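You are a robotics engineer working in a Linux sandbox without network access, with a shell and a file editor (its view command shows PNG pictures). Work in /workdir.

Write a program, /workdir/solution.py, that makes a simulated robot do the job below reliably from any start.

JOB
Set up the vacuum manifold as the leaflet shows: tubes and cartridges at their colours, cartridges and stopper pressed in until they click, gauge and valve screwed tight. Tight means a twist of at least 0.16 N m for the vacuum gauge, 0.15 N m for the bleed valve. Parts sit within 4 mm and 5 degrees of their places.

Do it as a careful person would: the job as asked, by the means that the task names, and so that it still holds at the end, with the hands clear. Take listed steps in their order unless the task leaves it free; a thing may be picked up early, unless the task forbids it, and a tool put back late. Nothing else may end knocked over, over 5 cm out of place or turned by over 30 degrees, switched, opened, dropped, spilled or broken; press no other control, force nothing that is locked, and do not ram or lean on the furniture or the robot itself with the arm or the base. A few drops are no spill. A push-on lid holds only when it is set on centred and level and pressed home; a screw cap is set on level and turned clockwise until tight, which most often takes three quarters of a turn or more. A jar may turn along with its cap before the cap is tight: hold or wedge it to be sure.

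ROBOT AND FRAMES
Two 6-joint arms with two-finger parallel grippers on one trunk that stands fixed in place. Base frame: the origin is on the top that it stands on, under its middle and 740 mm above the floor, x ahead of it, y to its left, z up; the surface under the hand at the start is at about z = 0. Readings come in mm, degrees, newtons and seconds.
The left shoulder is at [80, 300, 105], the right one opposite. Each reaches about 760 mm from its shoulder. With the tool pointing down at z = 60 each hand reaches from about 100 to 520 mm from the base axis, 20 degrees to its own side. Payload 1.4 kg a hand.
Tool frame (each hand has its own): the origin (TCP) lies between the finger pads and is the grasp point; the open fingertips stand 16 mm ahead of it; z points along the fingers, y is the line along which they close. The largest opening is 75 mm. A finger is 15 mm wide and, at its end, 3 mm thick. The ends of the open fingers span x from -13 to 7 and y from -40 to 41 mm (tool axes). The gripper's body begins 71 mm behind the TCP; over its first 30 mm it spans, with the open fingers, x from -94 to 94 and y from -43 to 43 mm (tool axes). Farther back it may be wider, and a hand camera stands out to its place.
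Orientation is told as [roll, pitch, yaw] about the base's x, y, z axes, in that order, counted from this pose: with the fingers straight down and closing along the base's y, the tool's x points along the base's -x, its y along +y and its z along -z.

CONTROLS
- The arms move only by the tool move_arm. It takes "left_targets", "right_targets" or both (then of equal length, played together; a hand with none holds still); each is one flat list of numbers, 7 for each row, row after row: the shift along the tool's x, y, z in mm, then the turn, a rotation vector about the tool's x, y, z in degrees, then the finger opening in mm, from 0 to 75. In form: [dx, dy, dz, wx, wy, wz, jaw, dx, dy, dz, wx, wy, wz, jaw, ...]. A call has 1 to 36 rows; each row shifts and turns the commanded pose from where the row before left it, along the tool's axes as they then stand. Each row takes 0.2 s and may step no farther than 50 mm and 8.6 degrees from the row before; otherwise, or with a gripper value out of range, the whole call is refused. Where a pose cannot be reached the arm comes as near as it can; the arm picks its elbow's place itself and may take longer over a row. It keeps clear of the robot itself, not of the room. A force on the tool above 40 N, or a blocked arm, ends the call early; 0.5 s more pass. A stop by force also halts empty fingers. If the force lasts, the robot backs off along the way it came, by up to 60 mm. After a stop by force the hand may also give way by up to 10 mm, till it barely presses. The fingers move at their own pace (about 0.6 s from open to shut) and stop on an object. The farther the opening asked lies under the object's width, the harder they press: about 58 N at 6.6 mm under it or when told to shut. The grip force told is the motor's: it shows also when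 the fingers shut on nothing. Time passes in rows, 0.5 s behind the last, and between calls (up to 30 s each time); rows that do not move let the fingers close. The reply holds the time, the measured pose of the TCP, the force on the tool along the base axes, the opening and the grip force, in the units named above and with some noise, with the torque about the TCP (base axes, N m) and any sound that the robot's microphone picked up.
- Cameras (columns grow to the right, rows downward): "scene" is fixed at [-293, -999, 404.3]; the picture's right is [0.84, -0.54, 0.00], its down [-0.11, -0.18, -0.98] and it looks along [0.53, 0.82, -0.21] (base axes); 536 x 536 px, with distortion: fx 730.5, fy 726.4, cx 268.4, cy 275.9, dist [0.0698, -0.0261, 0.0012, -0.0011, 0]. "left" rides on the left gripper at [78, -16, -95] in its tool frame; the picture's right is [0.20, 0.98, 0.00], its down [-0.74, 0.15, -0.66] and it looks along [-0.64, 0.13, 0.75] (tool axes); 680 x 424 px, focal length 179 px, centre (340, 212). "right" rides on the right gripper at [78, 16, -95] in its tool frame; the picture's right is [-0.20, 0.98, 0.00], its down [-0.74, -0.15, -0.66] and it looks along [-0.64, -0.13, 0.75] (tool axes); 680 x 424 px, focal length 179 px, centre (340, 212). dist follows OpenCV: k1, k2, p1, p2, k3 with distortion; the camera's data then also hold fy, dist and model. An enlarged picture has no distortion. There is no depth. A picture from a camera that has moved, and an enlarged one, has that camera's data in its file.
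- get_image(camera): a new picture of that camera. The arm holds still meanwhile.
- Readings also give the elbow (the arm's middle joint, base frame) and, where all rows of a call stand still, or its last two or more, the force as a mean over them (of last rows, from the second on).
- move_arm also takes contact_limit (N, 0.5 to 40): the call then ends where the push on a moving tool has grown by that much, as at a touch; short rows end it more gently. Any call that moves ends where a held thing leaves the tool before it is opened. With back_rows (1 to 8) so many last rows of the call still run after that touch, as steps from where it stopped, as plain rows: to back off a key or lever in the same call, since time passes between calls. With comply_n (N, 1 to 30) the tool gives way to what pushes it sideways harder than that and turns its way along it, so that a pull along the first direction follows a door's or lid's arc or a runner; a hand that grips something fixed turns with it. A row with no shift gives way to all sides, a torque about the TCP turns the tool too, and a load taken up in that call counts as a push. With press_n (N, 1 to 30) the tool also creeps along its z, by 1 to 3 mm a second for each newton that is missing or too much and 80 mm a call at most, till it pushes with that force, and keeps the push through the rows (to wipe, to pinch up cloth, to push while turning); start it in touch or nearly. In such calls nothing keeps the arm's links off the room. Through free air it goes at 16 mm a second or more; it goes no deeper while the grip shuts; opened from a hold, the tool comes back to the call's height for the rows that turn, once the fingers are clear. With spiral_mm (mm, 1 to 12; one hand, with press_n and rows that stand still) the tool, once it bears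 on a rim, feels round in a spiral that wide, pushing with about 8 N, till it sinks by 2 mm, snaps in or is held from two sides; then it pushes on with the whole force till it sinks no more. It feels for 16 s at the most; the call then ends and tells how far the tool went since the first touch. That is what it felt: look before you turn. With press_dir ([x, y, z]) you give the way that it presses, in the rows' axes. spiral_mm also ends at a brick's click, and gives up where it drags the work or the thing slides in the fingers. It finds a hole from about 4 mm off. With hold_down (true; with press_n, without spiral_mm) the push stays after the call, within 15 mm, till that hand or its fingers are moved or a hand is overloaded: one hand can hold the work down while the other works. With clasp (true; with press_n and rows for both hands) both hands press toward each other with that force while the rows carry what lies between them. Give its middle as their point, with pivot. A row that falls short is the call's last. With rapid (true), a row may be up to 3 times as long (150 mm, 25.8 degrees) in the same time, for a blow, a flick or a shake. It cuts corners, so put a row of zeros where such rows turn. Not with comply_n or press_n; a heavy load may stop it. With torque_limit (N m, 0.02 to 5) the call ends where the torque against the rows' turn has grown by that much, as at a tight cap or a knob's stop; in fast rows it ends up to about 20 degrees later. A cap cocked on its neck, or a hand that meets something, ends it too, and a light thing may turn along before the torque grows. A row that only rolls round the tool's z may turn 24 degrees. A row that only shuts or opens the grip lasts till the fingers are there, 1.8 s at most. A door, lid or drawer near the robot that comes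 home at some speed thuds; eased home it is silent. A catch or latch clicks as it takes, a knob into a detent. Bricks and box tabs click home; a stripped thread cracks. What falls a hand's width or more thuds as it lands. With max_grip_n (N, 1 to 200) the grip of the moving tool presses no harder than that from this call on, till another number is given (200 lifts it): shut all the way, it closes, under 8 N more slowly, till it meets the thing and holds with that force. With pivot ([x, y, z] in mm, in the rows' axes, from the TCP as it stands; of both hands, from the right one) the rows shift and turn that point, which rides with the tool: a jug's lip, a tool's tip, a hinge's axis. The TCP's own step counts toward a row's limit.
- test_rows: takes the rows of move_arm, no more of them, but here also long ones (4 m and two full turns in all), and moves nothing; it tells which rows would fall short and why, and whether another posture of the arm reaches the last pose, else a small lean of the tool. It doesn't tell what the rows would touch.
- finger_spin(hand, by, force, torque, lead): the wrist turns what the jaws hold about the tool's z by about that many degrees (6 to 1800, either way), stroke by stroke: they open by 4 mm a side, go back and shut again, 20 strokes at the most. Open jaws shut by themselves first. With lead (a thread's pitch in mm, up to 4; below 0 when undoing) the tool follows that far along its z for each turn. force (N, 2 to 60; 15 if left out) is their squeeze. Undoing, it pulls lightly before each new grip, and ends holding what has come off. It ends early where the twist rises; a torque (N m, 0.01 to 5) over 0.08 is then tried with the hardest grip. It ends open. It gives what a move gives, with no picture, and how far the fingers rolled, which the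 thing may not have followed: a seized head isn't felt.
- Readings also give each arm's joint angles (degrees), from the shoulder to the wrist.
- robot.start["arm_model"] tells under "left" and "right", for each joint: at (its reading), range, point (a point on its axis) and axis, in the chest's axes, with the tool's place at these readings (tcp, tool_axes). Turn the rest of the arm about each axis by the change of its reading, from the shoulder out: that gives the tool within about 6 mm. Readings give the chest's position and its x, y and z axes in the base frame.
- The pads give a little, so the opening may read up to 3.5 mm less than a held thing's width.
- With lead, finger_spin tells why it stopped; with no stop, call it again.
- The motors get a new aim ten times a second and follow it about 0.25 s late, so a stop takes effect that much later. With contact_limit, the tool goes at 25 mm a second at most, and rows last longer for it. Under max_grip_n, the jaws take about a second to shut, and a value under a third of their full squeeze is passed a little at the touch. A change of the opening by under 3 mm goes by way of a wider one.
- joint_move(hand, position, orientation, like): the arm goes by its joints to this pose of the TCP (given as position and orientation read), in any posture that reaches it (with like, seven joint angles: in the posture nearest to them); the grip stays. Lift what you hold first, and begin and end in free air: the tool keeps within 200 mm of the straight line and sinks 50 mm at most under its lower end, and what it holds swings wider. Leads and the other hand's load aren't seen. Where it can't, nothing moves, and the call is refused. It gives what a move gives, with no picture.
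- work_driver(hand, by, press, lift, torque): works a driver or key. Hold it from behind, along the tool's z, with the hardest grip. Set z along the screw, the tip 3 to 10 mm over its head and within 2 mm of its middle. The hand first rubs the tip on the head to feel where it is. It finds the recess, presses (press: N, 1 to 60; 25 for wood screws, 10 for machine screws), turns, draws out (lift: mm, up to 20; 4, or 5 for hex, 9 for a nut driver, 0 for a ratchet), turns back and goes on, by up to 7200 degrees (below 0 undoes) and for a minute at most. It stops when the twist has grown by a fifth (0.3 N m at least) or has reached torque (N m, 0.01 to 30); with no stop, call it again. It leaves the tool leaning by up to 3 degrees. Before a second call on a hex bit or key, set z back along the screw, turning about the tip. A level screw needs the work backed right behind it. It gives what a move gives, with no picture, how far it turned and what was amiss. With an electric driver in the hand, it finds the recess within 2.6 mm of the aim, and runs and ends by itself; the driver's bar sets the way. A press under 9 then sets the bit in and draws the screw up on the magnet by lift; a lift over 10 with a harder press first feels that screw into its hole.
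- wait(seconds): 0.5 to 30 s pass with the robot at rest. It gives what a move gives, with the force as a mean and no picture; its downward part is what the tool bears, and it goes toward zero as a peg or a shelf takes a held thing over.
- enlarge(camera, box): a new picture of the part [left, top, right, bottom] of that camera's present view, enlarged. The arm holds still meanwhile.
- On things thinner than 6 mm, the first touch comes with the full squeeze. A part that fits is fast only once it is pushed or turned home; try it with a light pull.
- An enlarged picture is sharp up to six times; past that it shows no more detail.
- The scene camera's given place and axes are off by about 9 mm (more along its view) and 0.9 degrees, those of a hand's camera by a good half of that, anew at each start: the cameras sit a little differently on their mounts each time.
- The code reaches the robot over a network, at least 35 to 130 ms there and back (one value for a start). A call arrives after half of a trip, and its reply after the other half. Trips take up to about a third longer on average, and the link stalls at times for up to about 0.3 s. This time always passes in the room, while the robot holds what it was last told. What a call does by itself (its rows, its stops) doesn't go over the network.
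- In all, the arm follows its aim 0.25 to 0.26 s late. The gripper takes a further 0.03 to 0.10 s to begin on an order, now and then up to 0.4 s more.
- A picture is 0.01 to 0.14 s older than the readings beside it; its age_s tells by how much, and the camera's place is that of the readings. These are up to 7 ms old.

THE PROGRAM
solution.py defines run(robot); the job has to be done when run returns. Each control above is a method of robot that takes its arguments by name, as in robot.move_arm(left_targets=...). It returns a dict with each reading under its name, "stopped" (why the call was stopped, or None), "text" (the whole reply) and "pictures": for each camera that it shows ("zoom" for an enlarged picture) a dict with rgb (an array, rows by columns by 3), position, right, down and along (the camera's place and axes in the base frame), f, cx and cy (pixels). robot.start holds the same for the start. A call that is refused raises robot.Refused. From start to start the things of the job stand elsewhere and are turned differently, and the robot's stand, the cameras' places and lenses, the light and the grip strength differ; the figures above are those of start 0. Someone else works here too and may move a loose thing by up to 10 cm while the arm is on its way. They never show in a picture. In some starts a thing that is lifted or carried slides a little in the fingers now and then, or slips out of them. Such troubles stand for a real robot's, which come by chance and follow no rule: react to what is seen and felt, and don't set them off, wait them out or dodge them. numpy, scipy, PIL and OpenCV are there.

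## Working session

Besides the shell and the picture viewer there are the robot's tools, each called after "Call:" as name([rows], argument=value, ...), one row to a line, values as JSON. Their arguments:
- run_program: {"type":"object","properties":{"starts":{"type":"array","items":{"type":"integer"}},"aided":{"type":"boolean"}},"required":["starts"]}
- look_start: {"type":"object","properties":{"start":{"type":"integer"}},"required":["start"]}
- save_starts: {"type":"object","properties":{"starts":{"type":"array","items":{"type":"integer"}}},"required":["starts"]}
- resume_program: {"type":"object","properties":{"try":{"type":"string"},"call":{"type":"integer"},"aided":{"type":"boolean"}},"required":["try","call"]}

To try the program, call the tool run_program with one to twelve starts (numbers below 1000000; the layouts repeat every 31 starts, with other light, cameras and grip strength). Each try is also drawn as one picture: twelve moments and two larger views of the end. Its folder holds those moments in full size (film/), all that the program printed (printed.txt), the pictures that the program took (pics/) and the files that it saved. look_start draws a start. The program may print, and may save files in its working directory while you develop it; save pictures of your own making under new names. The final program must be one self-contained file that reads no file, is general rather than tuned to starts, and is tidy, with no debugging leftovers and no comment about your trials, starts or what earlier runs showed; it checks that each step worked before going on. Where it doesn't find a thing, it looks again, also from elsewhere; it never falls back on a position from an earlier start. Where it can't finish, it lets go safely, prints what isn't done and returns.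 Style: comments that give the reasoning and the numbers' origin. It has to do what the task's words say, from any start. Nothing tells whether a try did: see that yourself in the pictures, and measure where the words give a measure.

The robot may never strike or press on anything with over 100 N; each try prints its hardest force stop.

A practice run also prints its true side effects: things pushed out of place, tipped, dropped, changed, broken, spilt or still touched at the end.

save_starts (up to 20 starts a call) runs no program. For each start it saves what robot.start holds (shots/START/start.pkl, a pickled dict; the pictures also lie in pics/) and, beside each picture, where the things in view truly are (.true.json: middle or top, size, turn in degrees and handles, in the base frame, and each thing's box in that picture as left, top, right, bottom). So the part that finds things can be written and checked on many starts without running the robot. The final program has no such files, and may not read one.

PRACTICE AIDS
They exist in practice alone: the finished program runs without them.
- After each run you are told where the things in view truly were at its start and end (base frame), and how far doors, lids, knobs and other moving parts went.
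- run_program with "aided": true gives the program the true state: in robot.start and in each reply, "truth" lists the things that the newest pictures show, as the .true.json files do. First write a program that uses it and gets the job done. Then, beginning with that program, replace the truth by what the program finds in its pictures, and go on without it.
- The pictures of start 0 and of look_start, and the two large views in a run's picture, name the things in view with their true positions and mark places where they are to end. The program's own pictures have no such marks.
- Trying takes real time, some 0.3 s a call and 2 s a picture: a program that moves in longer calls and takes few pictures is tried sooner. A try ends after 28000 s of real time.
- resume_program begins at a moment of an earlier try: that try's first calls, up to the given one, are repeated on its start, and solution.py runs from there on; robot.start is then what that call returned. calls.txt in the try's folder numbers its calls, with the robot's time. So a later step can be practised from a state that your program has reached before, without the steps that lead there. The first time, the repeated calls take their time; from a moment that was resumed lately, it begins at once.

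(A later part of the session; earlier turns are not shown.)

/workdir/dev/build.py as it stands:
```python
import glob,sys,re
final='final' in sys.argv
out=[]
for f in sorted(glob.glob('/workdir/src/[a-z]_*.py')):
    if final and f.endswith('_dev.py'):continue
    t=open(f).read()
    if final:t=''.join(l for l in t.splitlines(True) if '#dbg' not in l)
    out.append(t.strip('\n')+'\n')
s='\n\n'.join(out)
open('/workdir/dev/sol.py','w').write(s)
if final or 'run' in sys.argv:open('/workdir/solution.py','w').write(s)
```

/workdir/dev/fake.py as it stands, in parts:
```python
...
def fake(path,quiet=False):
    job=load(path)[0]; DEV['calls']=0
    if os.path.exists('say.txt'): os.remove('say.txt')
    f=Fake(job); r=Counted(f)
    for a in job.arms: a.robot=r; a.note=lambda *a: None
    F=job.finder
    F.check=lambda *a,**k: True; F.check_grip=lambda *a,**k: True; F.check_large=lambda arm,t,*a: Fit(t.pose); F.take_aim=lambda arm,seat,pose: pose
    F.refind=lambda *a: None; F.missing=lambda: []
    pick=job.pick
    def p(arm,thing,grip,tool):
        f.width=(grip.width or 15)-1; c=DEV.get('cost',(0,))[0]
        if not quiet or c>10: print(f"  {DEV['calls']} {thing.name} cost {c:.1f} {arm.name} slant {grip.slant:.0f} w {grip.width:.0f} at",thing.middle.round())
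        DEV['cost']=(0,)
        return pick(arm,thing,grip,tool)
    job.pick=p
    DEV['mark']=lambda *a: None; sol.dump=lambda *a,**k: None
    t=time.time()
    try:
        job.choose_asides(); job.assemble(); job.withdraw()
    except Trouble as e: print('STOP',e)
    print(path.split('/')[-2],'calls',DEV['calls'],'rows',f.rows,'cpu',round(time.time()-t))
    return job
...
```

```bash
cd /workdir; cat src/j_job.py
```

```text
# ---------------------------------------------------------------------------------------------
# The job

STEPS = (("rack",), ("tube",), ("lid",), ("gauge", "valve"), ("stopcock", "stopper"), ("cartridge",))
PATIENCE = 14  # how often one thing may be taken up
# Squeeze (N) for the thin-walled parts; all else takes the full one.
SQUEEZE = {"tube": 35, "cartridge": 40}
# The pads slip at a twist of about squeeze times radius: with these, at 0.45 N m, so no thread is overloaded.
SCREW_SQUEEZE = {"valve": 37, "gauge": 24}
TIGHT = 0.27  # N m: the 0.16 that the job asks for, and 0.11 for the joints' friction in the reading
# Where a tip is tried, from where its hole shows: toward the camera, which is the less certain way, and across.
AIMS = [(0, 0), (0, 0), (1, 0), (-1, 0), (0, 0.8), (0, -0.8), (2, 0), (-2, 0)]
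CLICKING = ("stopper", "cartridge")
# Heights (mm) and forces (N) with which they are pressed in. A cartridge rubs from the start and clicks at about 5 N.
PRESSES = [(4, 2), (1, 3), (-1, 4.5), (-1, 6.5), (-1, 9), (-1, 12), (-1, 15)]


class Job:
    def __init__(self, robot):
        self.room, self.calibration = Room(), Calibration()
        self.arms = [Arm(robot, name, self.room, self.calibration) for name in ("left", "right")]
        self.arms[0].other, self.arms[1].other = self.arms[1], self.arms[0]
        self.finder = Finder(self.arms, self.room, self.calibration)
        self.goes, self.presses = collections.Counter(), collections.Counter()

    def prepare(self):
        """Draws the arms in, measures the cameras on their mounts and finds everything."""
        for arm in self.arms:
            arm.jaw = 75.0
            arm.travel(PARK)
            for change in (0, 25, -25):
                if change:
                    arm.travel(PARK + (0, 0, 0, -12, change, change))
                if arm.find_fingers():
                    break
        self.finder.find_all()
        self.choose_asides()

    def choose_asides(self):
        """Each arm waits swung outward, as far as the walls leave it room."""
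        for arm in self.arms:
            options = PARK + np.outer((-65, -50, -35, -20, 0), (1, 0, 0, 0, 0, 0))
            gaps = arm.clearance(forward(arm.side, options), 75)
            arm.aside = options[np.minimum(gaps, ROOMY + 10).argmax()]

    # Where things belong

    def goals(self, thing):
        if thing.kind in ("rack", "lid"):  # the tank stands across the robot's view, its -y to the front
            tank, z = self.room.one("tank"), IN_TANK[thing.kind]
            return [Place(tank.pose @ slide(0, 0, z), tank, max(TANK_TOP - z, LID_LIP), final=True)]
        # Where the fingers cannot go down into the tank, a tube slides the last bit through the rack.
        return [Place(slide(0, 0, up) @ pose, seat, depth - up, ANY_SPIN, up / 6, True)
                for seat, pose, depth in self.finder.sockets(thing.kind, thing.colour) if self.room.vacant(pose, thing)
                for up in ((1.5, 8, 16, 26) if thing.kind == "tube" else (0,))]

    def socket(self, thing):
        """The goal in which a part already stands, if any."""
        if thing.seat is not None and thing.seat.kind in ("rack", "lid"):
            return next((p for p in self.goals(thing) if norm(thing.pose[:3, 3] - p.pose[:3, 3]) < 8), None)
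        return None

    def stopovers(self, thing):
        holes = [] if thing.kind in LANDMARKS else self.finder.holes(thing.kind)
        return stopovers(thing, self.room, holes, self.arms[0].random)

    def plan(self, thing):
        """The next carry of a thing: (arm, grip, tool pose, place). A lying cartridge always takes two."""
        socket, best = self.socket(thing), None
        for tries, enough in ((0, 12), (1, 22), (4, 0)):
            option = plan(self.arms, thing, [socket] if socket else self.goals(thing), lambda: self.stopovers(thing), tries)
            best = option if best is None or option[0] < best[0] else best
            if best[0] < enough + 7 * (thing.kind == "cartridge") or thing.seat is not None or thing.kind in LANDMARKS:
                break
        if best[1] is None:
            thing.tried.append((0, GRIPS[thing.kind][0]))  # other things first: they may be in the way
            raise Trouble(f"no grip takes the {thing.name}")
        return best[1:]

    def askew(self, stopcock):
        """By how much a standing stopcock has to be turned for its lever to face the labels."""
        return wrap(heading(stopcock.seat.pose[:3, 0]) - heading(stopcock.pose[:3, 0]))

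    # Taking and leaving

    def pick(self, arm, thing, grip, tool):
        """Takes hold of a thing."""
        arm.other.stand_aside()
        thing.tried.append((arm.side, grip))
        arm.jaw = grip.opening
        arm.travel(tool @ slide(-STANDOFF * grip.way))
        before, fresh, thing.fresh = thing.middle, thing.fresh, False
        if not self.finder.check(arm, thing) and not fresh:
            raise Lost(thing, "does not show at its place")
        if norm(thing.middle - before) > 9:
            raise Trouble(f"the {thing.name} has moved")
        tools = resting(thing, thing.pose).poses() @ grip.tool
        tool = tools[distance(tools, tool)[1].argmin()]
        flipped = thing.kind == "stopcock" and (tool @ grip.pose)[:3, 1] @ thing.pose[:3, 1] < 0
        pose = tool @ grip.pose @ turn(Z, 180 * flipped)
        tool = slide(0, 0, max(0, 1.0 - arm.lowest(tool, grip.opening))) @ tool
        arm.creep([tool @ slide(-back * grip.way) for back in (30, 20, 12, 6)])
        miss = arm.step(tool)
        if miss[2] > 2 and arm.lowest(tool, grip.opening) < 6:  # the table is a little higher than it seemed
            tool, pose = slide(0, 0, miss[2] + 0.5) @ np.array([tool, pose])
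            miss = arm.step(tool)
        for _ in range(2):
            if norm(miss) > 2.5:
                arm.make_up(tool)
                miss = arm.step(tool)
        if norm(miss) > 3.5:
            raise Trouble(f"something holds the {arm.name} hand back")
        # The pads centre the thing and turn it into line; along them it stays as the hand has met it.
        offset = log6(slide(-grip.point) @ inv(arm.tool) @ tool @ slide(grip.point)) * (1, 0, 1, 0, 1, 0)
        arm.jaws(0, max_grip_n=SQUEEZE.get(thing.kind, 200 if grip.width else 30))
        say("   closed", arm.width, "of", grip.width, "grip", arm.squeeze)  #dbg
        if not (grip.width - 4.5 < arm.width < grip.width + 2 if grip.width else arm.width > 2.5):
            arm.jaws(grip.opening)
            raise Lost(thing, "was missed by the fingers")
        arm.held, arm.choice, arm.closed = thing, grip, min(arm.width, grip.width + 5)
        arm.grip = slide(grip.point) @ exp6(offset) @ slide(-grip.point) @ inv(tool) @ pose
        arm.grips = [arm.grip]

    def lift(self, arm):
        thing = arm.held
        depth, thing.seat, thing.depth, thing.landmark = thing.depth, None, 0.0, None
        arm.line(slide(0, 0, depth + LIFT) @ arm.tool, 10.0)
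        self.finder.check_grip(arm)

    def bring(self, arm, place):
        """Takes the held thing to above a place. Returns the pose that it is to have there."""
        thing = arm.held
        costs = rate(arm, thing, place, [arm.choice.at(arm.grip)])[0]
        if not np.isfinite(costs.min()):
            costs = rate(arm, thing, place, [arm.choice])[0]
        if thing.kind == "stopcock" and place.final:  # spares some turning afterwards
            costs += 1.5 * (place.spins != 0) + abs(wrap(place.spins)) / 60
        pose, seat = place.poses()[costs.argmin()], place.seat
        arm.travel(slide(0, 0, place.depth + LIFT) @ pose @ inv(arm.grip))
        self.finder.check_grip(arm)
        if seat is not None and seat.kind != "tank":
            relative = inv(seat.pose) @ pose
            self.finder.check_large(arm, seat, 6)
            pose = seat.pose @ relative
        return pose

    def leave(self, arm, thing, place, pose):
        """Lets go, draws the fingers back and makes sure that the thing stands or lies as it should."""
        arm.held = None
        arm.jaws(arm.choice.opening)
        arm.line(arm.tool @ slide(-STANDOFF * arm.choice.way))
        thing.seat, thing.depth, thing.tried = place.seat, place.depth, []
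        if thing.kind in LANDMARKS:
            thing.pose = levelled(thing.pose, pose[2, 3])
        elif thing.kind == "tube" and place.final:
            thing.pose = self.goals(thing)[0].pose @ slide(0, 0, -1.5)
        elif place.seat is not None:
            thing.pose = pose
        # What stays at its depth without a click through two full pressings had clicked before.
        thing.done = place.final and thing.kind != "stopcock" and (
            thing.kind not in CLICKING or arm.clicked or self.presses[thing.name] > 1)
        if place.seat is not None and place.seat.kind == "tank":
            return self.check_seating(arm, thing, pose)
        if not self.finder.check(arm, thing):
            raise Lost(thing, "does not show where it was left")
        say("   left", thing.name, thing.pose[:3, 3] - pose[:3, 3])  #dbg

    def check_seating(self, arm, thing, pose):
        """The rack or the lid is in if no corner is more than 3.5 mm too high: on the rim it would be 6 or more."""
        fit = self.finder.check_large(arm, thing)
        if not fit:
            raise Lost(thing, "does not show where it was left")
        offsets = put(inv(pose) @ fit.pose, corners((-100, -45, 0), (100, 45, 0)))
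        say("   seating", offsets.mean(0), offsets[::2, 2])  #dbg
        thing.done = abs(offsets[:, 2]).max() < 3.5 and norm(offsets.mean(0)[:2]) < 6
        if thing.done:  # what follows needs both arms to be exact here
            self.finder.acquaint([thing], 560)
        elif offsets[:, 2].min() < -3.5:
            thing.seat, thing.depth = None, 0.0
            raise Lost(self.room.one("tank"), "is not around the " + thing.name)

    # Putting in

    def lay(self, arm, pose):
        """Sets the held thing down on the table."""
        arm.creep([slide(0, 0, height) @ pose @ inv(arm.grip) for height in (10, 6)])
        for height in (3, 0.3):
            if arm.step(slide(0, 0, height) @ pose @ inv(arm.grip))[2] > 2:
                break

    def sink(self, arm, pose, top, bottom):
        """Lowers the held thing from one height above its pose to another. Returns whether nothing stopped it."""
        heights = [top - 4, top - 9] + list(np.arange(top - 16, bottom, -16))
        for height in [h for h in heights if h > bottom + 1] + [bottom]:
            lag = arm.step(slide(0, 0, height) @ pose @ inv(arm.grip))[2]
            if lag > 4.5 and not self.wiggle(arm, pose, height + lag - 4.5):
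                return False
        return True

    def wiggle(self, arm, pose, height):
        """Circles and twists a thing that has caught on a rim, bearing lightly on it. Returns whether it went in."""
        phase = np.linspace(0, 4 * np.pi, 21)
        radius = (4 if arm.held.kind == "tube" else 2.5) * np.sin(phase / 4)
        twist = np.sin(1.5 * phase) * (1 if arm.held.kind in LANDMARKS else 7)
        poses = slide(np.c_[radius * np.cos(phase), radius * np.sin(phase), 0 * phase + height]) @ pose @ turn(Z, twist)
        arm.send(arm.as_read(poses @ inv(arm.grip)) @ arm.bias)
        say("   wiggled", arm.held.pose[:3, 3] - pose[:3, 3] - height * Z)  #dbg
        return arm.held.pose[2, 3] - pose[2, 3] - height < 2.2

    def press_home(self, arm, pose):
        """Pushes ever harder, and no further than to the click. Returns whether the tip is in its socket.

        Once it is, it must not be drawn out again: a cartridge would take the stopcock along.
        """
        thing, above = arm.held, 0.0
        for height, force in PRESSES[thing.kind == "stopper":]:
            if arm.clicked:
                break
            above = height + arm.push(slide(0, 0, height) @ pose @ inv(arm.grip), force)[2]
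            if not arm.clicked and (above < -5 or above > 5 and force >= 9):  # beside the socket, or on its rim
                return False
        self.presses[thing.name] += above < 1.5
        arm.step(slide(0, 0, max(above, 0) * (not arm.clicked)) @ pose @ inv(arm.grip))
        return True

    def insert(self, arm, place, pose):
        """Puts the held part into a hole. Returns its pose there.

        A picture tells well where the tip is across the sight line, and poorly where along it. So the tip
        comes down along that line: then it meets the hole whatever its distance from the camera.
        """
        thing, kind = arm.held, arm.held.kind
        mouth = place.seat.pose[2, 3] + RACK_TOP - pose[2, 3] if place.seat.kind == "rack" else place.depth
        sight = (arm.tool @ arm.eye)[:3, 3] - thing.pose[:3, 3]
        toward = unit(sight * (1, 1, 0))
        slope = toward * min(norm(sight[:2]) / max(sight[2], 1), 0.6) * (kind != "tube") + Z
        catch = 2.8 if kind == "tube" else 1.4  # from so far off, a tip slides in by its own round end or chamfer
        clicks = place.final and kind in CLICKING
        bottom = 3 if clicks else 1.5 if place.final and kind in THREADS else 0  # a thread begins 3 mm up
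        arm.clicked = False

        def tool_at(height, aim):
            return slide(mouth * Z + height * slope) @ aim @ inv(arm.grip)

        for k, (along, across) in enumerate(AIMS):
            if k or mouth < place.depth:
                arm.line(slide(0, 0, mouth + 17) @ pose @ inv(arm.grip), 10.0)
            arm.creep([tool_at(height, pose) for height in (12, 7.5)])
            pose = self.finder.take_aim(arm, place.seat, pose)
            aim = slide(catch * (along * toward + across * np.cross(Z, toward))) @ pose
            miss = arm.creep([tool_at(height, aim) for height in (4.5, 2)])
            if norm(miss[:2]) > 0.8 * catch:
                arm.creep([tool_at(1.3, aim)])
            arm.step(tool_at(-1, aim))
            if (kind == "cartridge" and clicks or self.sink(arm, aim, mouth, bottom)) and (
                    not clicks or self.press_home(arm, aim)):
                return pose
            say("   BLOCKED")  #dbg
        arm.line(slide(0, 0, place.depth + LIFT) @ pose @ inv(arm.grip), 10.0)
        raise Trouble(f"the {thing.name} does not go into its hole")

    def ease_in(self, arm, place, pose):
        """Brings the rack or the lid into the tank's mouth, which leaves it only a millimetre or two.

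        Its near corner dips in first, well inside; then it is drawn against both walls and levelled.
        """
        signs = np.sign(put(inv(pose), arm_base(arm.side))[:2])
        corner = np.r_[signs * (100, 41), 0]

        def tool_at(inward, depth, lean):
            tilt = turn(X, -signs[1] * 5 * lean, corner) @ turn(Y, signs[0] * 2 * lean, corner)
            return pose @ slide(*(-signs * inward), place.depth - depth) @ tilt @ inv(arm.grip)

        for inward in (5, 8, 3):
            arm.creep([tool_at(inward, depth, 1) for depth in (-10, -6, -2)])
            for args in ((inward, 3.5, 1), (-5, 3.5, 1), (-5, 4, 0.5), (-4, 4.5, 0)):
                arm.step(tool_at(*args))
            if arm.held.kind == "lid":
                if arm.step(tool_at(0, place.depth + 2, 0))[2] < 4:
                    return
            elif arm.step(tool_at(-2, 11, 0))[2] < 4.5 and self.sink(arm, pose, place.depth - 11, 0):
                return
            say("   BLOCKED")  #dbg
            arm.line(tool_at(0, -LIFT, 0), 10.0)
            self.finder.check_grip(arm)
        raise Lost(place.seat, f"does not take the {arm.held.name}")

    # Turning

    def screw(self, arm, pose):
        """Turns the held gauge or valve clockwise, stroke by stroke, until it is tight.

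        Within the arms' reach the fingers can hardly ever point straight down at the lid, so the wrist's
        own roll is of no use: the whole hand swings round the thread.
        """
        thing, bias = arm.held, arm.bias
        _, last, first = arcs(arm, thing, pose, [arm.choice.at(arm.grip)])[0]
        first, last, turned = max(first, 0), min(last, 0), 0
        say("   arc", first, last)  #dbg
        if first - last < 25:
            raise Trouble(f"there is no room to turn the {thing.name}")
        arm.swing(pose, first, 1.5)
        while turned < 2200:  # twice the thread's three turns
            arm.held, arm.jaw, arm.bias = thing, 0.0, bias
            # The fingers take hold 2 mm up, and so bear on the thread with some 3 N; more if it does not take.
            height = 0 if turned < 1300 else -3
            stopped = arm.swing(pose, last, height, torque_limit=0.24, max_grip_n=SCREW_SQUEEZE[thing.kind])["stopped"]
            turned += max(first - arm.spin(pose), 30)
            say("   stroke", round(turned), "Tz", arm.torque[2], "F", arm.force, thing.pose[:3, 3] - pose[:3, 3], arm.width, arm.squeeze)  #dbg
            tight = False
            if stopped and arm.spin(pose) > last + 8:  # a stop takes the load off: the twist is built up again
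                arm.swing(pose, max(last, arm.spin(pose) - 15), height, still=3)
                tight = arm.torque[2] > TIGHT
                say("   confirm Tz", arm.torque[2])  #dbg
            arm.held, arm.jaw = None, min(75.0, arm.choice.opening + 5)
            arm.swing(pose, 0 if tight else first, 2)
            if tight:
                return
            if turned < 250:  # not yet held by its thread, it must not be pushed askew
                arm.creep([slide(0, 0, 2) @ pose @ turn(Z, first) @ inv(arm.grip)] * 2)
        thing.pose, thing.seat, thing.depth = pose, self.room.one("lid"), 10.0
        raise Lost(thing, "does not get tight")

    def face_front(self, thing, place):
        """Turns a stopcock in its port, as far toward the front as one stroke goes."""
        wanted = self.askew(thing)
        options = [(cost + abs(wanted - np.clip(wanted, least, most)) / 12 + 2 * ((arm.side, grip) in thing.tried),
                    arm, grip, least, most) for arm in self.arms
                   for grip, (cost, least, most) in zip(TWIST_GRIPS, arcs(arm, thing, thing.pose, TWIST_GRIPS))]
        cost, arm, grip, least, most = min(options, key=lambda option: option[0])
        say("twist", round(wanted), arm.name, grip.slant, grip.width, least, most, round(cost, 1))  #dbg
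        if not np.isfinite(cost):
            raise Trouble("no grip turns the stopcock")
        self.pick(arm, thing, grip, thing.pose @ inv(grip.pose))
        pose = levelled(thing.pose, thing.pose[2, 3])
        angle = np.clip(self.askew(thing), least - 3, most + 3)
        arm.swing(pose, angle, 0)
        if abs(angle - arm.spin(pose)) > 0.8:
            arm.swing(pose, 2 * angle - arm.spin(pose), 0)
        self.leave(arm, thing, place, pose @ turn(Z, arm.spin(pose)))

    # The whole

    def deliver(self, arm, place):
        """Takes the held thing to a place and leaves it there."""
        thing, pose = arm.held, self.bring(arm, place)
        if place.seat is None:
            self.lay(arm, pose)
        elif place.seat.kind == "tank":
            self.ease_in(arm, place, pose)
        else:
            pose = self.insert(arm, place, pose)
        if place.final and thing.kind in THREADS:
            self.screw(arm, pose)
        self.leave(arm, thing, place, pose)

    def advance(self, thing):
        """Takes a thing one step nearer to being done."""
        socket = self.socket(thing)
        if socket and thing.kind in ("tube", "stopcock"):
            thing.done = thing.kind == "tube" or abs(self.askew(thing)) < 2.5
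            say("   askew", round(self.askew(thing), 1))  #dbg
            return thing.done or self.face_front(thing, socket)
        arm, grip, tool, place = self.plan(thing)
        self.pick(arm, thing, grip, tool)
        if socket and place.final:  # it only has to be made fast
            pose = frame(thing.pose[:3, :3], socket.pose[:3, 3])
            if thing.kind in THREADS:
                self.screw(arm, pose)
            else:
                arm.clicked = False
                if not self.press_home(arm, pose):
                    arm.line(arm.tool)
            return self.leave(arm, thing, place, pose)
        self.lift(arm)
        self.deliver(arm, place)

    def put_down(self, arm):
        """Leaves the held thing at the handiest free place."""
        thing, grip = arm.held, arm.choice.at(arm.grip)
        if thing.seat is not None:  # it has not been lifted
            return self.leave(arm, thing, Place(thing.pose, thing.seat, thing.depth), thing.pose)
        if arm.clearance(arm.tool[None], arm.width, arm.load)[0] < 8:
            arm.line(slide(0, 0, 25) @ arm.tool, 10.0)
        places = sorted(self.stopovers(thing), key=lambda place: rate(arm, thing, place, [grip], False).min())
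        for place in places[:40]:
            if np.isfinite(rate(arm, thing, place, [grip]).min()):
                tried = thing.tried
                self.deliver(arm, place)
                thing.tried = tried
                return
        self.let_down(arm, [place for place in places if place.seat is None])

    def let_down(self, arm, places, count=1500):
        """The last resort: holds the thing in any attitude, as low over the bare table as can be, and lets go."""
        thing, r = arm.held, arm.random.uniform(-1, 1, (3, count))
        middle = put(arm.grip, put(inv(thing.pose), thing.middle))
        tools = turn(Z, 180 * r[0]) @ turn(X, 30 * r[1]) @ turn(Y, 75 * r[2]) @ TOOL_DOWN
        spots = np.array([place.pose[:3, 3] for place in places] or [thing.middle])
        tools[:, :3, 3] = arm.random.choice(spots, count) - tools[:, :3, :3] @ middle
        tools[:, 2, 3] += 4 - arm.lowest(tools, arm.choice.opening, arm.load)
        tools = tools[margin(inverse(arm.side, stages(tools, 0)[:3])).min(0) > 3]
        tools = tools[np.argsort(put(tools, middle)[:, 2])][:100]
        for tool in tools[arm.clearance(tools, arm.choice.opening, arm.load) > 6][:1] if len(tools) else ():
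            arm.travel(slide(0, 0, LIFT) @ tool)
            arm.line(tool)
            return self.leave(arm, thing, Place(thing.pose), thing.pose)
        raise Trouble(f"there is no place to put the {thing.name} down")

    def recover(self, trouble):
        """Frees the hands and finds again what was lost."""
        for _ in range(4):
            say("TROUBLE", trouble)  #dbg
            print(DEV["calls"], trouble)  #dbg
            try:
                for arm in self.arms:
                    if arm.held is not None:
                        self.put_down(arm)
                    else:
                        arm.retreat()
                if isinstance(trouble, Lost):
                    self.finder.refind(trouble.thing, trouble.dropped)
                return
            except Trouble as further:
                trouble = further if isinstance(further, Lost) or not isinstance(trouble, Lost) else trouble
        raise trouble

    def complete(self, kinds):
        """Does one step of the leaflet: first what is begun, then what stands upright, last what gave trouble."""
        while True:
            things = [t for t in self.room.things if t.kind in kinds and not t.done]
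            if not things:
                break
            thing = min(things, key=lambda t: (not self.socket(t), len(t.tried), t.seat is None))
            self.goes[thing.name] += 1 / (5 if thing.kind == "stopcock" else 1)
            if self.goes[thing.name] > PATIENCE:
                raise Trouble(f"the {thing.name} does not get into its place")
            DEV["cap"](self)  #dbg
            try:
                self.advance(thing)
            except Trouble as trouble:
                if DEV["skip"](self, thing, trouble): continue  #dbg
                self.recover(trouble)
            DEV["mark"](self, thing)  #dbg
        if any(kind in kinds for kind, _ in self.finder.missing()):
            raise Trouble("a part was not found")

    def review(self):
        """Looks at each part on the lid once more. What is not as it should be counts as not done."""
        lid = self.room.one("lid")
        arm = self.finder.nearest_arm(lid.middle)
        self.finder.look_at(arm, put(lid.pose, corners((-100, -30, LID_TOP), (100, 30, 110))), 260, along=unit(X - Z))
        for thing in [t for t in self.room.things if t.seat is lid]:
            if not self.finder.check(arm, thing):
                self.recover(Lost(thing, "does not show at its place"))
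            say("REVIEW", thing.name, put(inv(lid.pose), thing.pose[:3, 3]), angle_between(thing.pose[:3, 2], Z).round(1), round(self.askew(thing), 1) if thing.kind == "stopcock" and thing.seat else "")  #dbg

    def undone(self):
        """Names of all that is not done."""
        return ([t.name for t in self.room.things if not t.done and any(t.kind in kinds for kinds in STEPS)]
                + [" ".join(filter(None, key[::-1])) + " (not found)" for key in self.finder.missing()]
                + [kind + " (not found)" for kind in LANDMARKS if self.room.one(kind) is None])

    def assemble(self):
        if not all(map(self.room.one, ("tank", "rack", "lid"))):
            raise Trouble("the manifold was not found")
        for _ in range(3):
            for kinds in STEPS:
                self.complete(kinds)
            self.review()
            if all(t.done for kinds in STEPS for t in self.room.things if t.kind in kinds):
                return

    def withdraw(self):
        """Leaves both hands empty and away from the work."""
        for arm in self.arms:
            try:
                if arm.held is not None:
                    self.put_down(arm)
                arm.retreat()
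                arm.travel(arm.aside)
            except Trouble as trouble:
                print("while withdrawing:", trouble)


def run(robot):
    job = Job(robot)
    try:
        job.prepare()
        job.assemble()
    except (Trouble, robot.Refused) as trouble:
        print("stopped:", trouble)
    job.withdraw()
    print("not done: " + ", ".join(job.undone()) if job.undone() else "the manifold is set up")
```

```bash
cd /workdir; sed -i 's/F.refind=lambda \*a: None;/F.refind=lambda *a: None; F.acquaint=lambda *a: None;/' dev/fake.py; python3 dev/build.py run; timeout 500 python3 dev/fake.py -q 027_start4 2>&1 | head -30 | cut -c1-200
```

```text
Traceback (most recent call last):
  File "/workdir/dev/fake.py", line 56, in <module>
    if r!='-q': fake('/workdir/runs/'+r+('' if r.endswith('pkl') else '/found.pkl'),'-q' in sys.argv)
                ~~~~^^^^^^^^^^^^^^^^^^^^^^^^^^^^^^^^^^^^^^^^^^^^^^^^^^^^^^^^^^^^^^^^^^^^^^^^^^^^^^^^^
  File "/workdir/dev/fake.py", line 50, in fake
    job.choose_asides(); job.assemble(); job.withdraw()
                         ~~~~~~~~~~~~^^
  File "/workdir/dev/sol.py", line 2909, in assemble
    self.complete(kinds)
    ~~~~~~~~~~~~~^^^^^^^
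  File "/workdir/dev/sol.py", line 2878, in complete
    DEV["cap"](self)  #dbg
    ~~~~~~~~~~^^^^^^
  File "/workdir/dev/sol.py", line 3085, in _cap
    troubles = open("say.txt").read().count("TROUBLE")
               ~~~~^^^^^^^^^^^
FileNotFoundError: [Errno 2] No such file or directory: 'say.txt'
```

```bash
cd /workdir; sed -n 1,420p src/g_find.py
```

```text
# ---------------------------------------------------------------------------------------------
# Finding things

LANDMARKS = {"lid": lid_model(), "rack": rack_model(), "stand": stand_model(), "block": block_model(),
             "tank": tank_model()}
# What the job needs besides: (kind, colour) -> model, count.
PARTS = {**{("tube", c): (tube_model(c), 1) for c in COLOURS},
         **{("cartridge", c): (cartridge_model(c), 1) for c in COLOURS},
         ("gauge", None): (gauge_model(), 1), ("valve", None): (valve_model(), 1),
         ("stopcock", None): (stopcock_model(), 5), ("stopper", None): (stopper_model(), 1)}
# Postures from which a hand looks over the table: drawn in and high, the wrist turned to one side
# or the other so that the camera looks down. Those turned farthest toward a wall come last.
LOOKOUTS = {1: [(-17, -25, 86, 82, 58, 104), (6, -17, 76, 79, 152, -102), (41, -30, 107, 83, 141, -106),
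                (30, -20, 92, 82, 54, 95), (-45, -36, 95, 82, 57, 106), (-30, -22, 92, 81, 140, -104),
                (-75, -25, 102, 80, 56, 104)],
            -1: [(-3, -10, 89, 82, 51, 80), (20, -26, 100, 82, 141, -104), (46, -29, 115, 82, 131, -108),
                 (30, -20, 92, 82, 54, 95), (-25, -22, 92, 81, 140, -104), (-56, -23, 96, 83, 56, 107)]}
TOPS = {"block": BLOCK_TOP, "stand": STAND_TOP, "lid": LID_TOP, "rack": RACK_TOP}
TILES = [(0, 0, 360, 224), (320, 0, 680, 224), (0, 200, 360, 424), (320, 200, 680, 424)]


def bounds(model, pose):
    points = np.vstack(model.pieces)
    return put(pose, corners(points.min(0), points.max(0)))


def poses_from_marks(model, shot, z=0.0):
    """Upright poses at the height z at which most of the model's row of marks meets patches of their paint."""
    spots = np.array([spot for spot, _ in model.marks], float)
    paints = [[paint] if paint else COLOURS for _, paint in model.marks]
    patches = {}
    for paint in {p for options in paints for p in options}:
        uv, area = shot.blobs(paint, 3)
        points = shot.on_plane(uv, z + spots[0, 2])
        size = area * (put(inv(shot.cam), points)[:, 2] / shot.f) ** 2
        keep = (size < (70 if paint == "black" else 700)) & (norm(points - shot.cam[:3, 3], axis=1) < 900)
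        patches[paint] = points[keep & ~shot.sample(shot.robot, uv)][:80]
    found = [np.vstack([patches[p] for p in options]) for options in paints]
    poses = []
    for i, j in itertools.permutations(range(len(spots)), 2):
        span = spots[j, 0] - spots[i, 0]
        if span > 60:
            ratio = norm(found[j] - found[i][:, None], axis=2) / span
            for a, b in np.argwhere(abs(ratio - 1) < 0.09):
                a, b = found[i][a], found[j][b]
                pose = slide((a + b) / 2) @ turn(Z, heading(b - a)) @ slide(-(spots[i] + spots[j]) / 2)
                misses = vec(*[norm(f - p, axis=1).min(initial=99) for f, p in zip(found, put(pose, spots))])
                if (misses < 9).sum() >= 4:
                    poses.append((np.minimum(misses, 12).sum(), pose))
    distinct = []
    for _, pose in sorted(poses, key=lambda p: p[0]):
        if all(max(distance(pose, other)) > 15 for other in distinct):
            distinct.append(pose)
    return distinct[:4]


def fit_landmark(model, shot, pose, slack):
    """Fit of a large thing that may be slack mm from where it is expected."""
    scale = shot.f / norm(pose[:3, 3] - shot.cam[:3, 3])
    spread = sigmas(12, 12, 12, 2, 2, 3)
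    starts = [pose]
    if slack > 3:
        towards = unit(shot.cam[:3, 3] - pose[:3, 3])
        guesses = [slide(towards * d * slack) @ pose @ turn(Z, a) for d in (0, -0.6, 0.6) for a in (0, -2.5, 2.5)]
        starts = [p for _, p in sorted((shifted(model, shot, g, slack * scale, 3) for g in guesses),
                                       key=lambda t: -t[0])[:3]]
    fit = max((refine(model, [shot], start, start, spread) for start in starts), key=lambda f: f.good)
    if model.contour and fit.count:  # a faint contour is about three times less sure than a sharp edge
        fit.information = fit.information / 9
    return fit


def rest_axes(model, pose):
    """Frame at a lying part's middle, with x along it and z up."""
    middle, axis = put(pose, (0, 0, model.length / 2)), pose[:3, 2]
    return slide(middle) @ turn(Z, heading(axis) if abs(axis[2]) < 0.9 else 0)


def fit_part(model, shot, guesses, slack, loose=1.0, seated=False):
    """Best fit among the guesses of a slim part at rest, with the share of its paints that show."""
    scale = shot.f / put(inv(shot.cam), guesses[0][:3, 3])[2]
    tries = sorted((shifted(model, shot, g, slack * scale) + (g,) for g in guesses), key=lambda t: -t[0])
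    fits = []
    for _, start, guess in tries[:3]:
        middle, eye = put(start, (0, 0, model.length / 2)), shot.cam[:3, 3]
        rise = put(guess, (0, 0, model.length / 2))[2] - middle[2]
        standing = abs(guess[2, 2]) > 0.9
        if not standing or eye[2] - middle[2] > 0.6 * norm(eye - middle):  # back to its height, along the sight line
            start = slide((eye - middle) * rise / (eye - middle)[2]) @ start
        spread = sigmas(5, 5, 0.7 * loose, 0.7, 0.7, 10) if standing else sigmas(5, 5, 0.7 * loose, 5, 0.7 * loose, 8)
        prior, axes = start, rest_axes(model, start)
        if seated:  # its hole fixes it better than one picture does
            prior, axes, spread = guess, slide(guess[:3, 3]), sigmas(0.5, 0.5, 1, 0.6, 0.6, 10)
        fit = refine(model, [shot], start, prior, spread, axes, (10, 8, 6, 4, 3, 2, 2))
        fit.paint = float(paint_score(model, shot, fit.pose)) if model.paints else 1.0
        fits.append(fit)
    return max(fits, key=lambda f: f.good + 0.5 * f.paint)


def lever_evidence(model, shot, pose):
    """Above zero if a stopcock's lever shows where this pose has it, below if it should show and does not."""
    spots = put(pose, LEVER)
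    seen = shot.sees(spots) & ~hidden(LEVER, put(inv(pose), shot.cam[:3, 3]), model.solids[:5], -0.5)
    return (shot.sample(shot.mask("orange"), shot.project(spots)) - 0.35)[seen].sum()


def convincing(fit, seated=False, expected=False):
    """Less is asked of a fit in a hole, where it had little freedom to meet edges by chance, and of one where
    the thing was known to be: there its paints may be in the shade."""
    good = fit.good + 0.12 * seated
    if expected:
        return fit.count > 30 and good > 0.55 and good + 0.5 * fit.paint > 0.8
    return fit.count > 30 and good > 0.55 and fit.paint > 0.5 - 0.3 * (good > 0.85) and good + 0.5 * fit.paint > 1.03


class Finder:
    """Keeps the room's things up to date from the hands' pictures."""

    def __init__(self, arms, room, calibration):
        self.arms, self.room, self.calibration = arms, room, calibration
        self.overview = []  # the wide pictures that the map is made from

    # Large things

    def register(self, thing, z):
        thing.landmark = self.calibration.landmark(thing.pose, z)
        thing.pose = self.calibration.places[thing.landmark]

    def recalibrate(self, shots=()):
        """Solves anew. Whatever stands in a landmark moves along with it."""
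        errors = self.calibration.solve()
        for thing in self.room.things:
            if thing.landmark is not None:
                self.relocate(thing, self.calibration.places[thing.landmark])
        for shot in shots:
            shot.cam = self.calibration.camera(shot.side, shot.q, shot.read)
        return errors

    def relocate(self, thing, pose):
        motion, thing.pose = pose @ inv(thing.pose), pose
        for other in self.room.things:
            if other.seat is thing and other.landmark is None:
                self.relocate(other, motion @ other.pose)

    def screen(self, shot, *subjects):
        """Lets all things but the subjects hide what is behind them in a picture."""
        back, middle = inv(shot.cam), vec(0, 0, 0)
        for thing in self.room.things:
            uv = shot.project(bounds(thing.model, thing.pose))
            if thing not in subjects and (uv.max(0) > 0).all() and (uv.min(0) < shot.size).all():
                shot.screens += [planes @ inv(back @ thing.pose) for planes in thing.model.solids
                                 if (planes @ (*put(inv(back @ thing.pose), middle), 1)).max() > 2]
        return shot

    def in_view(self, arm, points):
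        """The share of the points that the hand's camera has in view, past its own fingers."""
        uv, ahead = arm.pixels(points)
        screens = [hull(piece) for piece in hand_pieces(arm.width)]
        return (ahead & (uv > 0).all(1) & (uv < (680, 424)).all(1)
                & ~hidden(put(inv(arm.tool), points), arm.eye[:3, 3], screens, -1.0)).mean()

    def sight(self, arm, thing, slack):
        """Fits a large thing in a new picture. Returns the picture and the fit, or None."""
        shot = self.screen(arm.zoom(bounds(thing.model, thing.pose), slack + 4), thing)
        fit = fit_landmark(thing.model, shot, thing.pose, slack)
        self.show(thing.name, thing.model, shot, fit)  #dbg
        # Locked on to the wrong hole of a row, a fit reaches 0.5. A glimpse of one end has to fit all but fully.
        if fit.count > 0.25 * sum(map(len, thing.model.points)):
            return (shot, fit) if fit.good > (0.6 if thing.kind in ("stand", "tank") else 0.68) else None
        return (shot, fit) if fit.count > 70 and fit.good > 0.85 and slack <= 6 else None

    def acquaint(self, things, reach=700):
        """Lets each arm see the large things within its reach from two sides.

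        Only things that both have seen tie the arms together; untied, they disagree by up to 4 cm.
        """
        for arm in self.arms:
            near = [t for t in things if t.landmark is not None and norm(t.pose[:3, 3] - arm_base(arm.side)) < reach]
            for thing in sorted(near, key=lambda t: norm(t.pose[:3, 3] - arm_base(arm.side))):
                def views():
                    return [put(thing.pose, inv(seen)[:3, 3]) for side, _, _, number, seen, _ in self.calibration.sightings
                            if side == arm.side and number == thing.landmark]

                before = views()
                with contextlib.suppress(Trouble):
                    while len(views()) < 2 and len(before) < 3:
                        arm.other.stand_aside()
                        self.look_at(arm, put(thing.pose, np.vstack(thing.model.points)[::16]), 260, before)
                        before.append((arm.tool @ arm.eye)[:3, 3])
                        seen = self.sight(arm, thing, 12 if views() or thing.kind == "tank" else 45)
                        if seen:
                            self.calibration.add(seen[0], thing.landmark, seen[1])
                            say("   tie", arm.name, thing.name, seen[1].pose[:3, 3] - thing.pose[:3, 3], self.recalibrate()[-1].round(1))  #dbg
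                            self.recalibrate()

    def spot_landmarks(self, arm, shots):
        """Measures the known large things in view, and seeks by their marks those that are missing or moved."""
        for kind, model in LANDMARKS.items():
            thing, seen = self.room.one(kind), None
            if thing is not None:
                if (norm(thing.pose[:2, 3] - arm.tool[:2, 3]) > 560
                        or self.in_view(arm, put(thing.pose, np.vstack(model.points)[::9])) < 0.55):
                    continue
                sightings = sum(s[0] == arm.side for s in self.calibration.sightings)
                seen = self.sight(arm, thing, 28 if sightings < 3 else 14)
            if not seen and kind != "tank" and (thing is None or thing.seat is None):
                thing = thing or Thing(kind, model, EYE)
                seen = self.sight_by_marks(arm, thing, shots)
                if seen:
                    self.room.things += [thing] * (thing not in self.room.things)
                    self.register(thing, 0.0)
            if seen and thing.landmark is not None:
                self.calibration.add(seen[0], thing.landmark, seen[1])
                self.recalibrate(shots)

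    def sight_by_marks(self, arm, thing, shots):
        """Takes a large thing to where its marks show on the table, if a closer picture bears that out."""
        before = thing.pose
        rough = [fit_landmark(thing.model, shot, pose, 10) for shot in shots for pose in poses_from_marks(thing.model, shot)]
        for fit in sorted((f for f in rough if f.good > 0.6), key=lambda f: -f.good)[:2]:
            self.relocate(thing, levelled(fit.pose, fit.pose[2, 3]))
            seen = self.sight(arm, thing, 12)
            if seen and seen[1].pose[2, 2] > 0.99 and abs(seen[1].pose[2, 3]) < 28:
                self.relocate(thing, levelled(seen[1].pose, 0))
                return seen
        self.relocate(thing, before)
        return None

    def tank_guesses(self, shots):
        """Places where the pictures agree on a rectangle of faint edges at the height of the tank's rim."""
        step = 2.5
        grid = np.stack(np.meshgrid(np.arange(100, 620, step), np.arange(-500, 900, step), [TANK_TOP],
                                    indexing="ij"), -1)[:, :, 0]
        points = grid.reshape(-1, 3)
        total, views = np.zeros((2, len(points))), np.zeros(len(points))
        known = [put(t.pose, p) for t in self.room.things for p in t.model.pieces]
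        for shot in shots:
            uv = shot.project(points)
            seen = np.flatnonzero(shot.inside(uv, 3) & (put(inv(shot.cam), points)[:, 2] > 20)
                                  & (norm(points - shot.cam[:3, 3], axis=1) < 2.4 * (shot.cam[2, 3] - TANK_TOP)))
            seen = seen[~shot.sample(shot.robot | silhouette(shot, known, 3), uv[seen])]
            maps, (u, v) = shot.edge_maps("rgb", 1, 0.022), np.rint(uv[seen]).astype(int).T
            for k, axis in enumerate((X, Y)):
                along = shot.project(points[seen] + axis) - uv[seen]
                direction = np.rint(np.arctan2(-along[:, 0], along[:, 1]) * 8 / np.pi).astype(int) % 8
                total[k, seen] += maps[direction, v, u]
            views[seen] += 1
            shot.cache.clear()
        evidence = (total / (views + 1)).reshape((2,) + grid.shape[:2]).astype("f")
        # The table shows through the tank.
        floor = self.room.floor[tuple(np.rint((grid[..., :2] - GRID[0, 0]) / CELL).astype(int).T)].T
        floor = cv2.blur(floor.astype("f"), (80, 32)) > 0.6
        guesses = []
        for yaw in range(-114, -65, 2):
            score = 0
            for k, (a, b) in enumerate((((111, 0, 0), (0, 40, 0)), ((0, 51, 0), (100, 0, 0)))):
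                for s in (1, -1):
                    spots = put(turn(Z, yaw), s * vec(*a) + np.linspace(-1, 1, 30)[:, None] * b)
                    kernel = np.zeros((101, 101), "f")
                    np.add.at(kernel, tuple((np.rint(spots[:, :2] / step).astype(int) + 50).T), 1 / 30)
                    score = score + np.sqrt(np.maximum(cv2.filter2D(evidence[k], -1, kernel,
                                                                    borderType=cv2.BORDER_CONSTANT), 0))
            guesses.append(((score * floor).max(), upright(*points[(score * floor).argmax(), :2], 0, yaw)))
        return [pose for _, pose in sorted(guesses, key=lambda g: -g[0])]

    def find_tank(self):
        model, tried = LANDMARKS["tank"], []
        for guess in self.tank_guesses(self.overview):
            if len(tried) == 3 or any(distance(guess, other)[0] < 15 for other in tried):
                continue
            tried.append(guess)
            arm, shots = min(self.arms, key=lambda a: abs(guess[1, 3] - arm_base(a.side)[1])), []
            for _ in range(3):
                with contextlib.suppress(Trouble):
                    self.look_at(arm, put(guess, np.vstack(model.points)[::16]), 300, [s.cam[:3, 3] for s in shots])
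                    shots.append(self.screen(arm.zoom(bounds(model, guess), 10)))
                    self.spot_landmarks(arm, [])
            if len(shots) < 2:
                continue
            self.recalibrate(shots)
            fit = refine(model, shots, guess, guess, sigmas(6, 6, 0.5, 0.1, 0.1, 3), reaches=(12, 9, 6, 4, 3, 2, 2))
            fits = [fit_landmark(model, shot, fit.pose, 0) for shot in shots]
            for shot, single in zip(shots, fits):  #dbg
                self.show("tank", model, shot, single)  #dbg
            if np.median([f.good for f in fits]) > 0.65:
                tank = Thing("tank", model, fit.pose)
                self.room.things.append(tank)
                self.register(tank, 0.0)
                for shot, single in zip(shots, fits):
                    self.calibration.add(shot, tank.landmark, single)
                self.recalibrate()
                return

    # Looking around

    def look_at(self, arm, points, reach, avoid=(), along=-Z):
        """Takes the camera to about reach mm from the points, with them in view, away from earlier places."""
        middle = points.mean(0)
        r = arm.random.uniform(-1, 1, (6, 4000))
        rays = unit(np.c_[r[0], r[1], -0.45 - 0.6 * abs(r[2])])
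        aims = unit(np.c_[1.0 * r[3], -0.68 + 0.33 * r[4], np.ones(4000)])  # above the fingers in the picture
        spins = Rotation.from_rotvec(rays * np.pi * r[5, :, None]) * Rotation.from_rotvec(
            unit(np.cross(aims, rays)) * np.radians(angle_between(aims, rays))[:, None])
        ranges = reach * arm.random.uniform(0.8, 2.2, 4000)
        cameras = frame(spins.as_matrix(), middle - rays * ranges[:, None])
        q = inverse(arm.side, cameras @ inv(arm.eye))
        score = -ranges / reach - angle_between(rays, along) / 35 - norm((q - arm.q) * JOINT_REACH, axis=1) / 2000
        for place in avoid:
            score += np.minimum(angle_between(place - middle, -rays), 35) / 25
        tools, order = cameras @ inv(arm.eye), np.flatnonzero(margin(q) > 6)
        order = order[arm.lowest(tools[order], arm.width, arm.load) > OVERHEAD + 12]
        order = order[np.argsort(-score[order])][:150]
        if len(order):
            order = order[arm.clearance(tools[order], arm.width, arm.load) > ROOMY + 5]
        screens = [hull(put(inv(arm.eye), piece)) for piece in hand_pieces(arm.width)]
        solids = [planes @ inv(t.pose) for t in self.room.things if t.landmark is not None for planes in t.model.solids]
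        for k in order[:40]:
            local = put(inv(cameras[k]), points)
            seen = (abs(local[:, :2]) < local[:, 2:] * (1.8, 1.12)).all(1) & ~hidden(local, np.zeros(3), screens, -3.0)
            score[k] += 5 * (seen & ~hidden(points, cameras[k, :3, 3], solids, 2.0)).mean()
        for k in sorted(order[:40], key=lambda k: -score[k])[:3]:
            try:
                return arm.travel(q[k])
            except Trouble:
                continue
        raise Trouble("no place to look from")

    def scan(self, arm):
        """Takes a wide picture for the map, and enlarged ones of where it shows the table. Returns these."""
        wide = arm.picture()
        wide.robot = arm.robot_mask(wide)
        bare = wide.mask("table") & ~wide.robot
        shots = [arm.picture(box) for box in TILES if bare[box[1]:box[3], box[0]:box[2]].mean() > 0.06]
        for shot in shots:
            shot.robot = arm.robot_mask(shot)
        self.spot_landmarks(arm, [wide] + shots)
        self.overview = self.overview[:13] + (self.overview[13:] + [wide])[-10:]
        for shot in [wide] + shots:
            shot.cache.clear()
        return shots

    def survey(self):
        """Looks over the table from the lookouts. Returns the enlarged pictures."""
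        tiles = []
        for number in range(max(map(len, LOOKOUTS.values()))):
            for arm in self.arms:
                for q in np.array(LOOKOUTS[arm.side][number:number + 1], float):
                    if arm.clearance(forward(arm.side, q[None]), 0)[0] > ROOMY:
                        with contextlib.suppress(Trouble):
                            arm.jaw = 0.0
                            arm.travel(q)
                            tiles += self.scan(arm)
            if number >= 1 and self.calibration.sightings:
                self.recalibrate(self.overview + tiles)
                self.room.chart(self.overview)
        return tiles

    def sweep(self):
        """Looks down on one part of the table after the other, from new sides. Returns the enlarged pictures."""
        tiles = []
        for y, x in itertools.product((600, 350, 100, -150, -400), (200, 450)):
            arm, points = self.nearest_arm(vec(x, y, 0)), (x, y, 0) + corners((-110, -110, 0), (110, 110, 1))
            if self.room.open_at(vec(x, y, 0)) or abs(y) < 500:
                with contextlib.suppress(Trouble):
                    arm.jaw = 0.0
                    self.look_at(arm, points, 300, [s.cam[:3, 3] for s in self.overview[13:]][-2:])
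                    tiles += self.scan(arm)
        return tiles

    # Small things

    def missing(self):
        return [key for key, (_, count) in PARTS.items() if len(self.room.of_kind(*key)) < count]

    def holes(self, kind):
        """Where parts of a kind can stand before they are used: (fixture, pose, depth)."""
        stand, block = self.room.one("stand"), self.room.one("block")
        if kind in ("tube", "cartridge"):
            return [(stand, stand.pose @ slide(x, 24 if kind == "tube" else -24, STAND_FLOOR), STAND_TOP - STAND_FLOOR)
                    for x in STAND_HOLES] if stand else []
        if block is None:
            return []
        if kind in POCKETS:
            return [(block, block.pose @ slide(*POCKETS[kind], BLOCK_TOP - 10), 10.0)]
        return [(block, block.pose @ slide(x, y, BLOCK_TOP - 19), 19.0) for (x, y, _), _ in block.model.marks]

    def sockets(self, kind, colour):
        """Where a part belongs: (fixture, pose, depth)."""
        fixture = self.room.one("rack" if kind == "tube" else "lid")
        if fixture is None:
            return []
        x = PORTS[COLOURS.index(colour)] if colour else None
        if kind == "tube":
            holes = [((x, PORT_Y, RACK_FLOOR), TANK_TOP - IN_TANK["rack"] - RACK_FLOOR - 8)]
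        elif kind in THREADS:
            holes = [((*THREADS[kind], LID_TOP - 10), 10.0)]
        elif kind == "cartridge":
            holes = [((x, PORT_Y, LID_TOP - 19 + SOCKET), 8.0)]
        else:
            holes = [((x, PORT_Y, LID_TOP - 19), 19.0) for x in (PORTS[5:] if kind == "stopper" else PORTS[:5])]
        return [(fixture, fixture.pose @ slide(*tip), depth) for tip, depth in holes]

    def tops(self):
        """The flat tops that a part could lie on, from the highest down: (thing, height)."""
        return sorted(((t, t.pose[2, 3] + top) for kind, top in TOPS.items() for t in self.room.of_kind(kind)),
                      key=lambda pair: -pair[1])

    def support(self, point):
        """Height of what lies under a point."""
        return next((top for thing, top in self.tops()
                     if (abs(put(inv(thing.pose), point))[:2] < thing.model.bulk[0][1][:2]).all()), 0.0)

    def landing(self, shot, uv, height):
        """Where a pixel's sight line is so high above what lies under it."""
        for _, top in self.tops():
            if self.support(shot.on_plane(uv, top + height)) == top:
                return shot.on_plane(uv, top + height)
        return shot.on_plane(uv, height)

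    def seeds(self, shots):
```

```bash
cd /workdir; sed -i "s/if os.path.exists('say.txt'): os.remove('say.txt')/open('say.txt','w').close()/" dev/fake.py; timeout 500 python3 dev/fake.py -q 027_start4 2>&1 | head -30 | cut -c1-200
```

```text
   UNREACHABLE 450 [ 70.2  49.8  23.   81.8 123.3  48.4] ['advance', 'face_front', 'leave', 'line', 'follow', 'send'] [286. 158. 193.] 0.9605571475690056
  513 green cartridge cost 11.1 right slant -50 w 16 at [ 408. -347.    9.]
  530 blue cartridge cost 15.9 right slant -80 w 16 at [ 351. -147.    9.]
027_start4 calls 567 rows 3114 cpu 35
```

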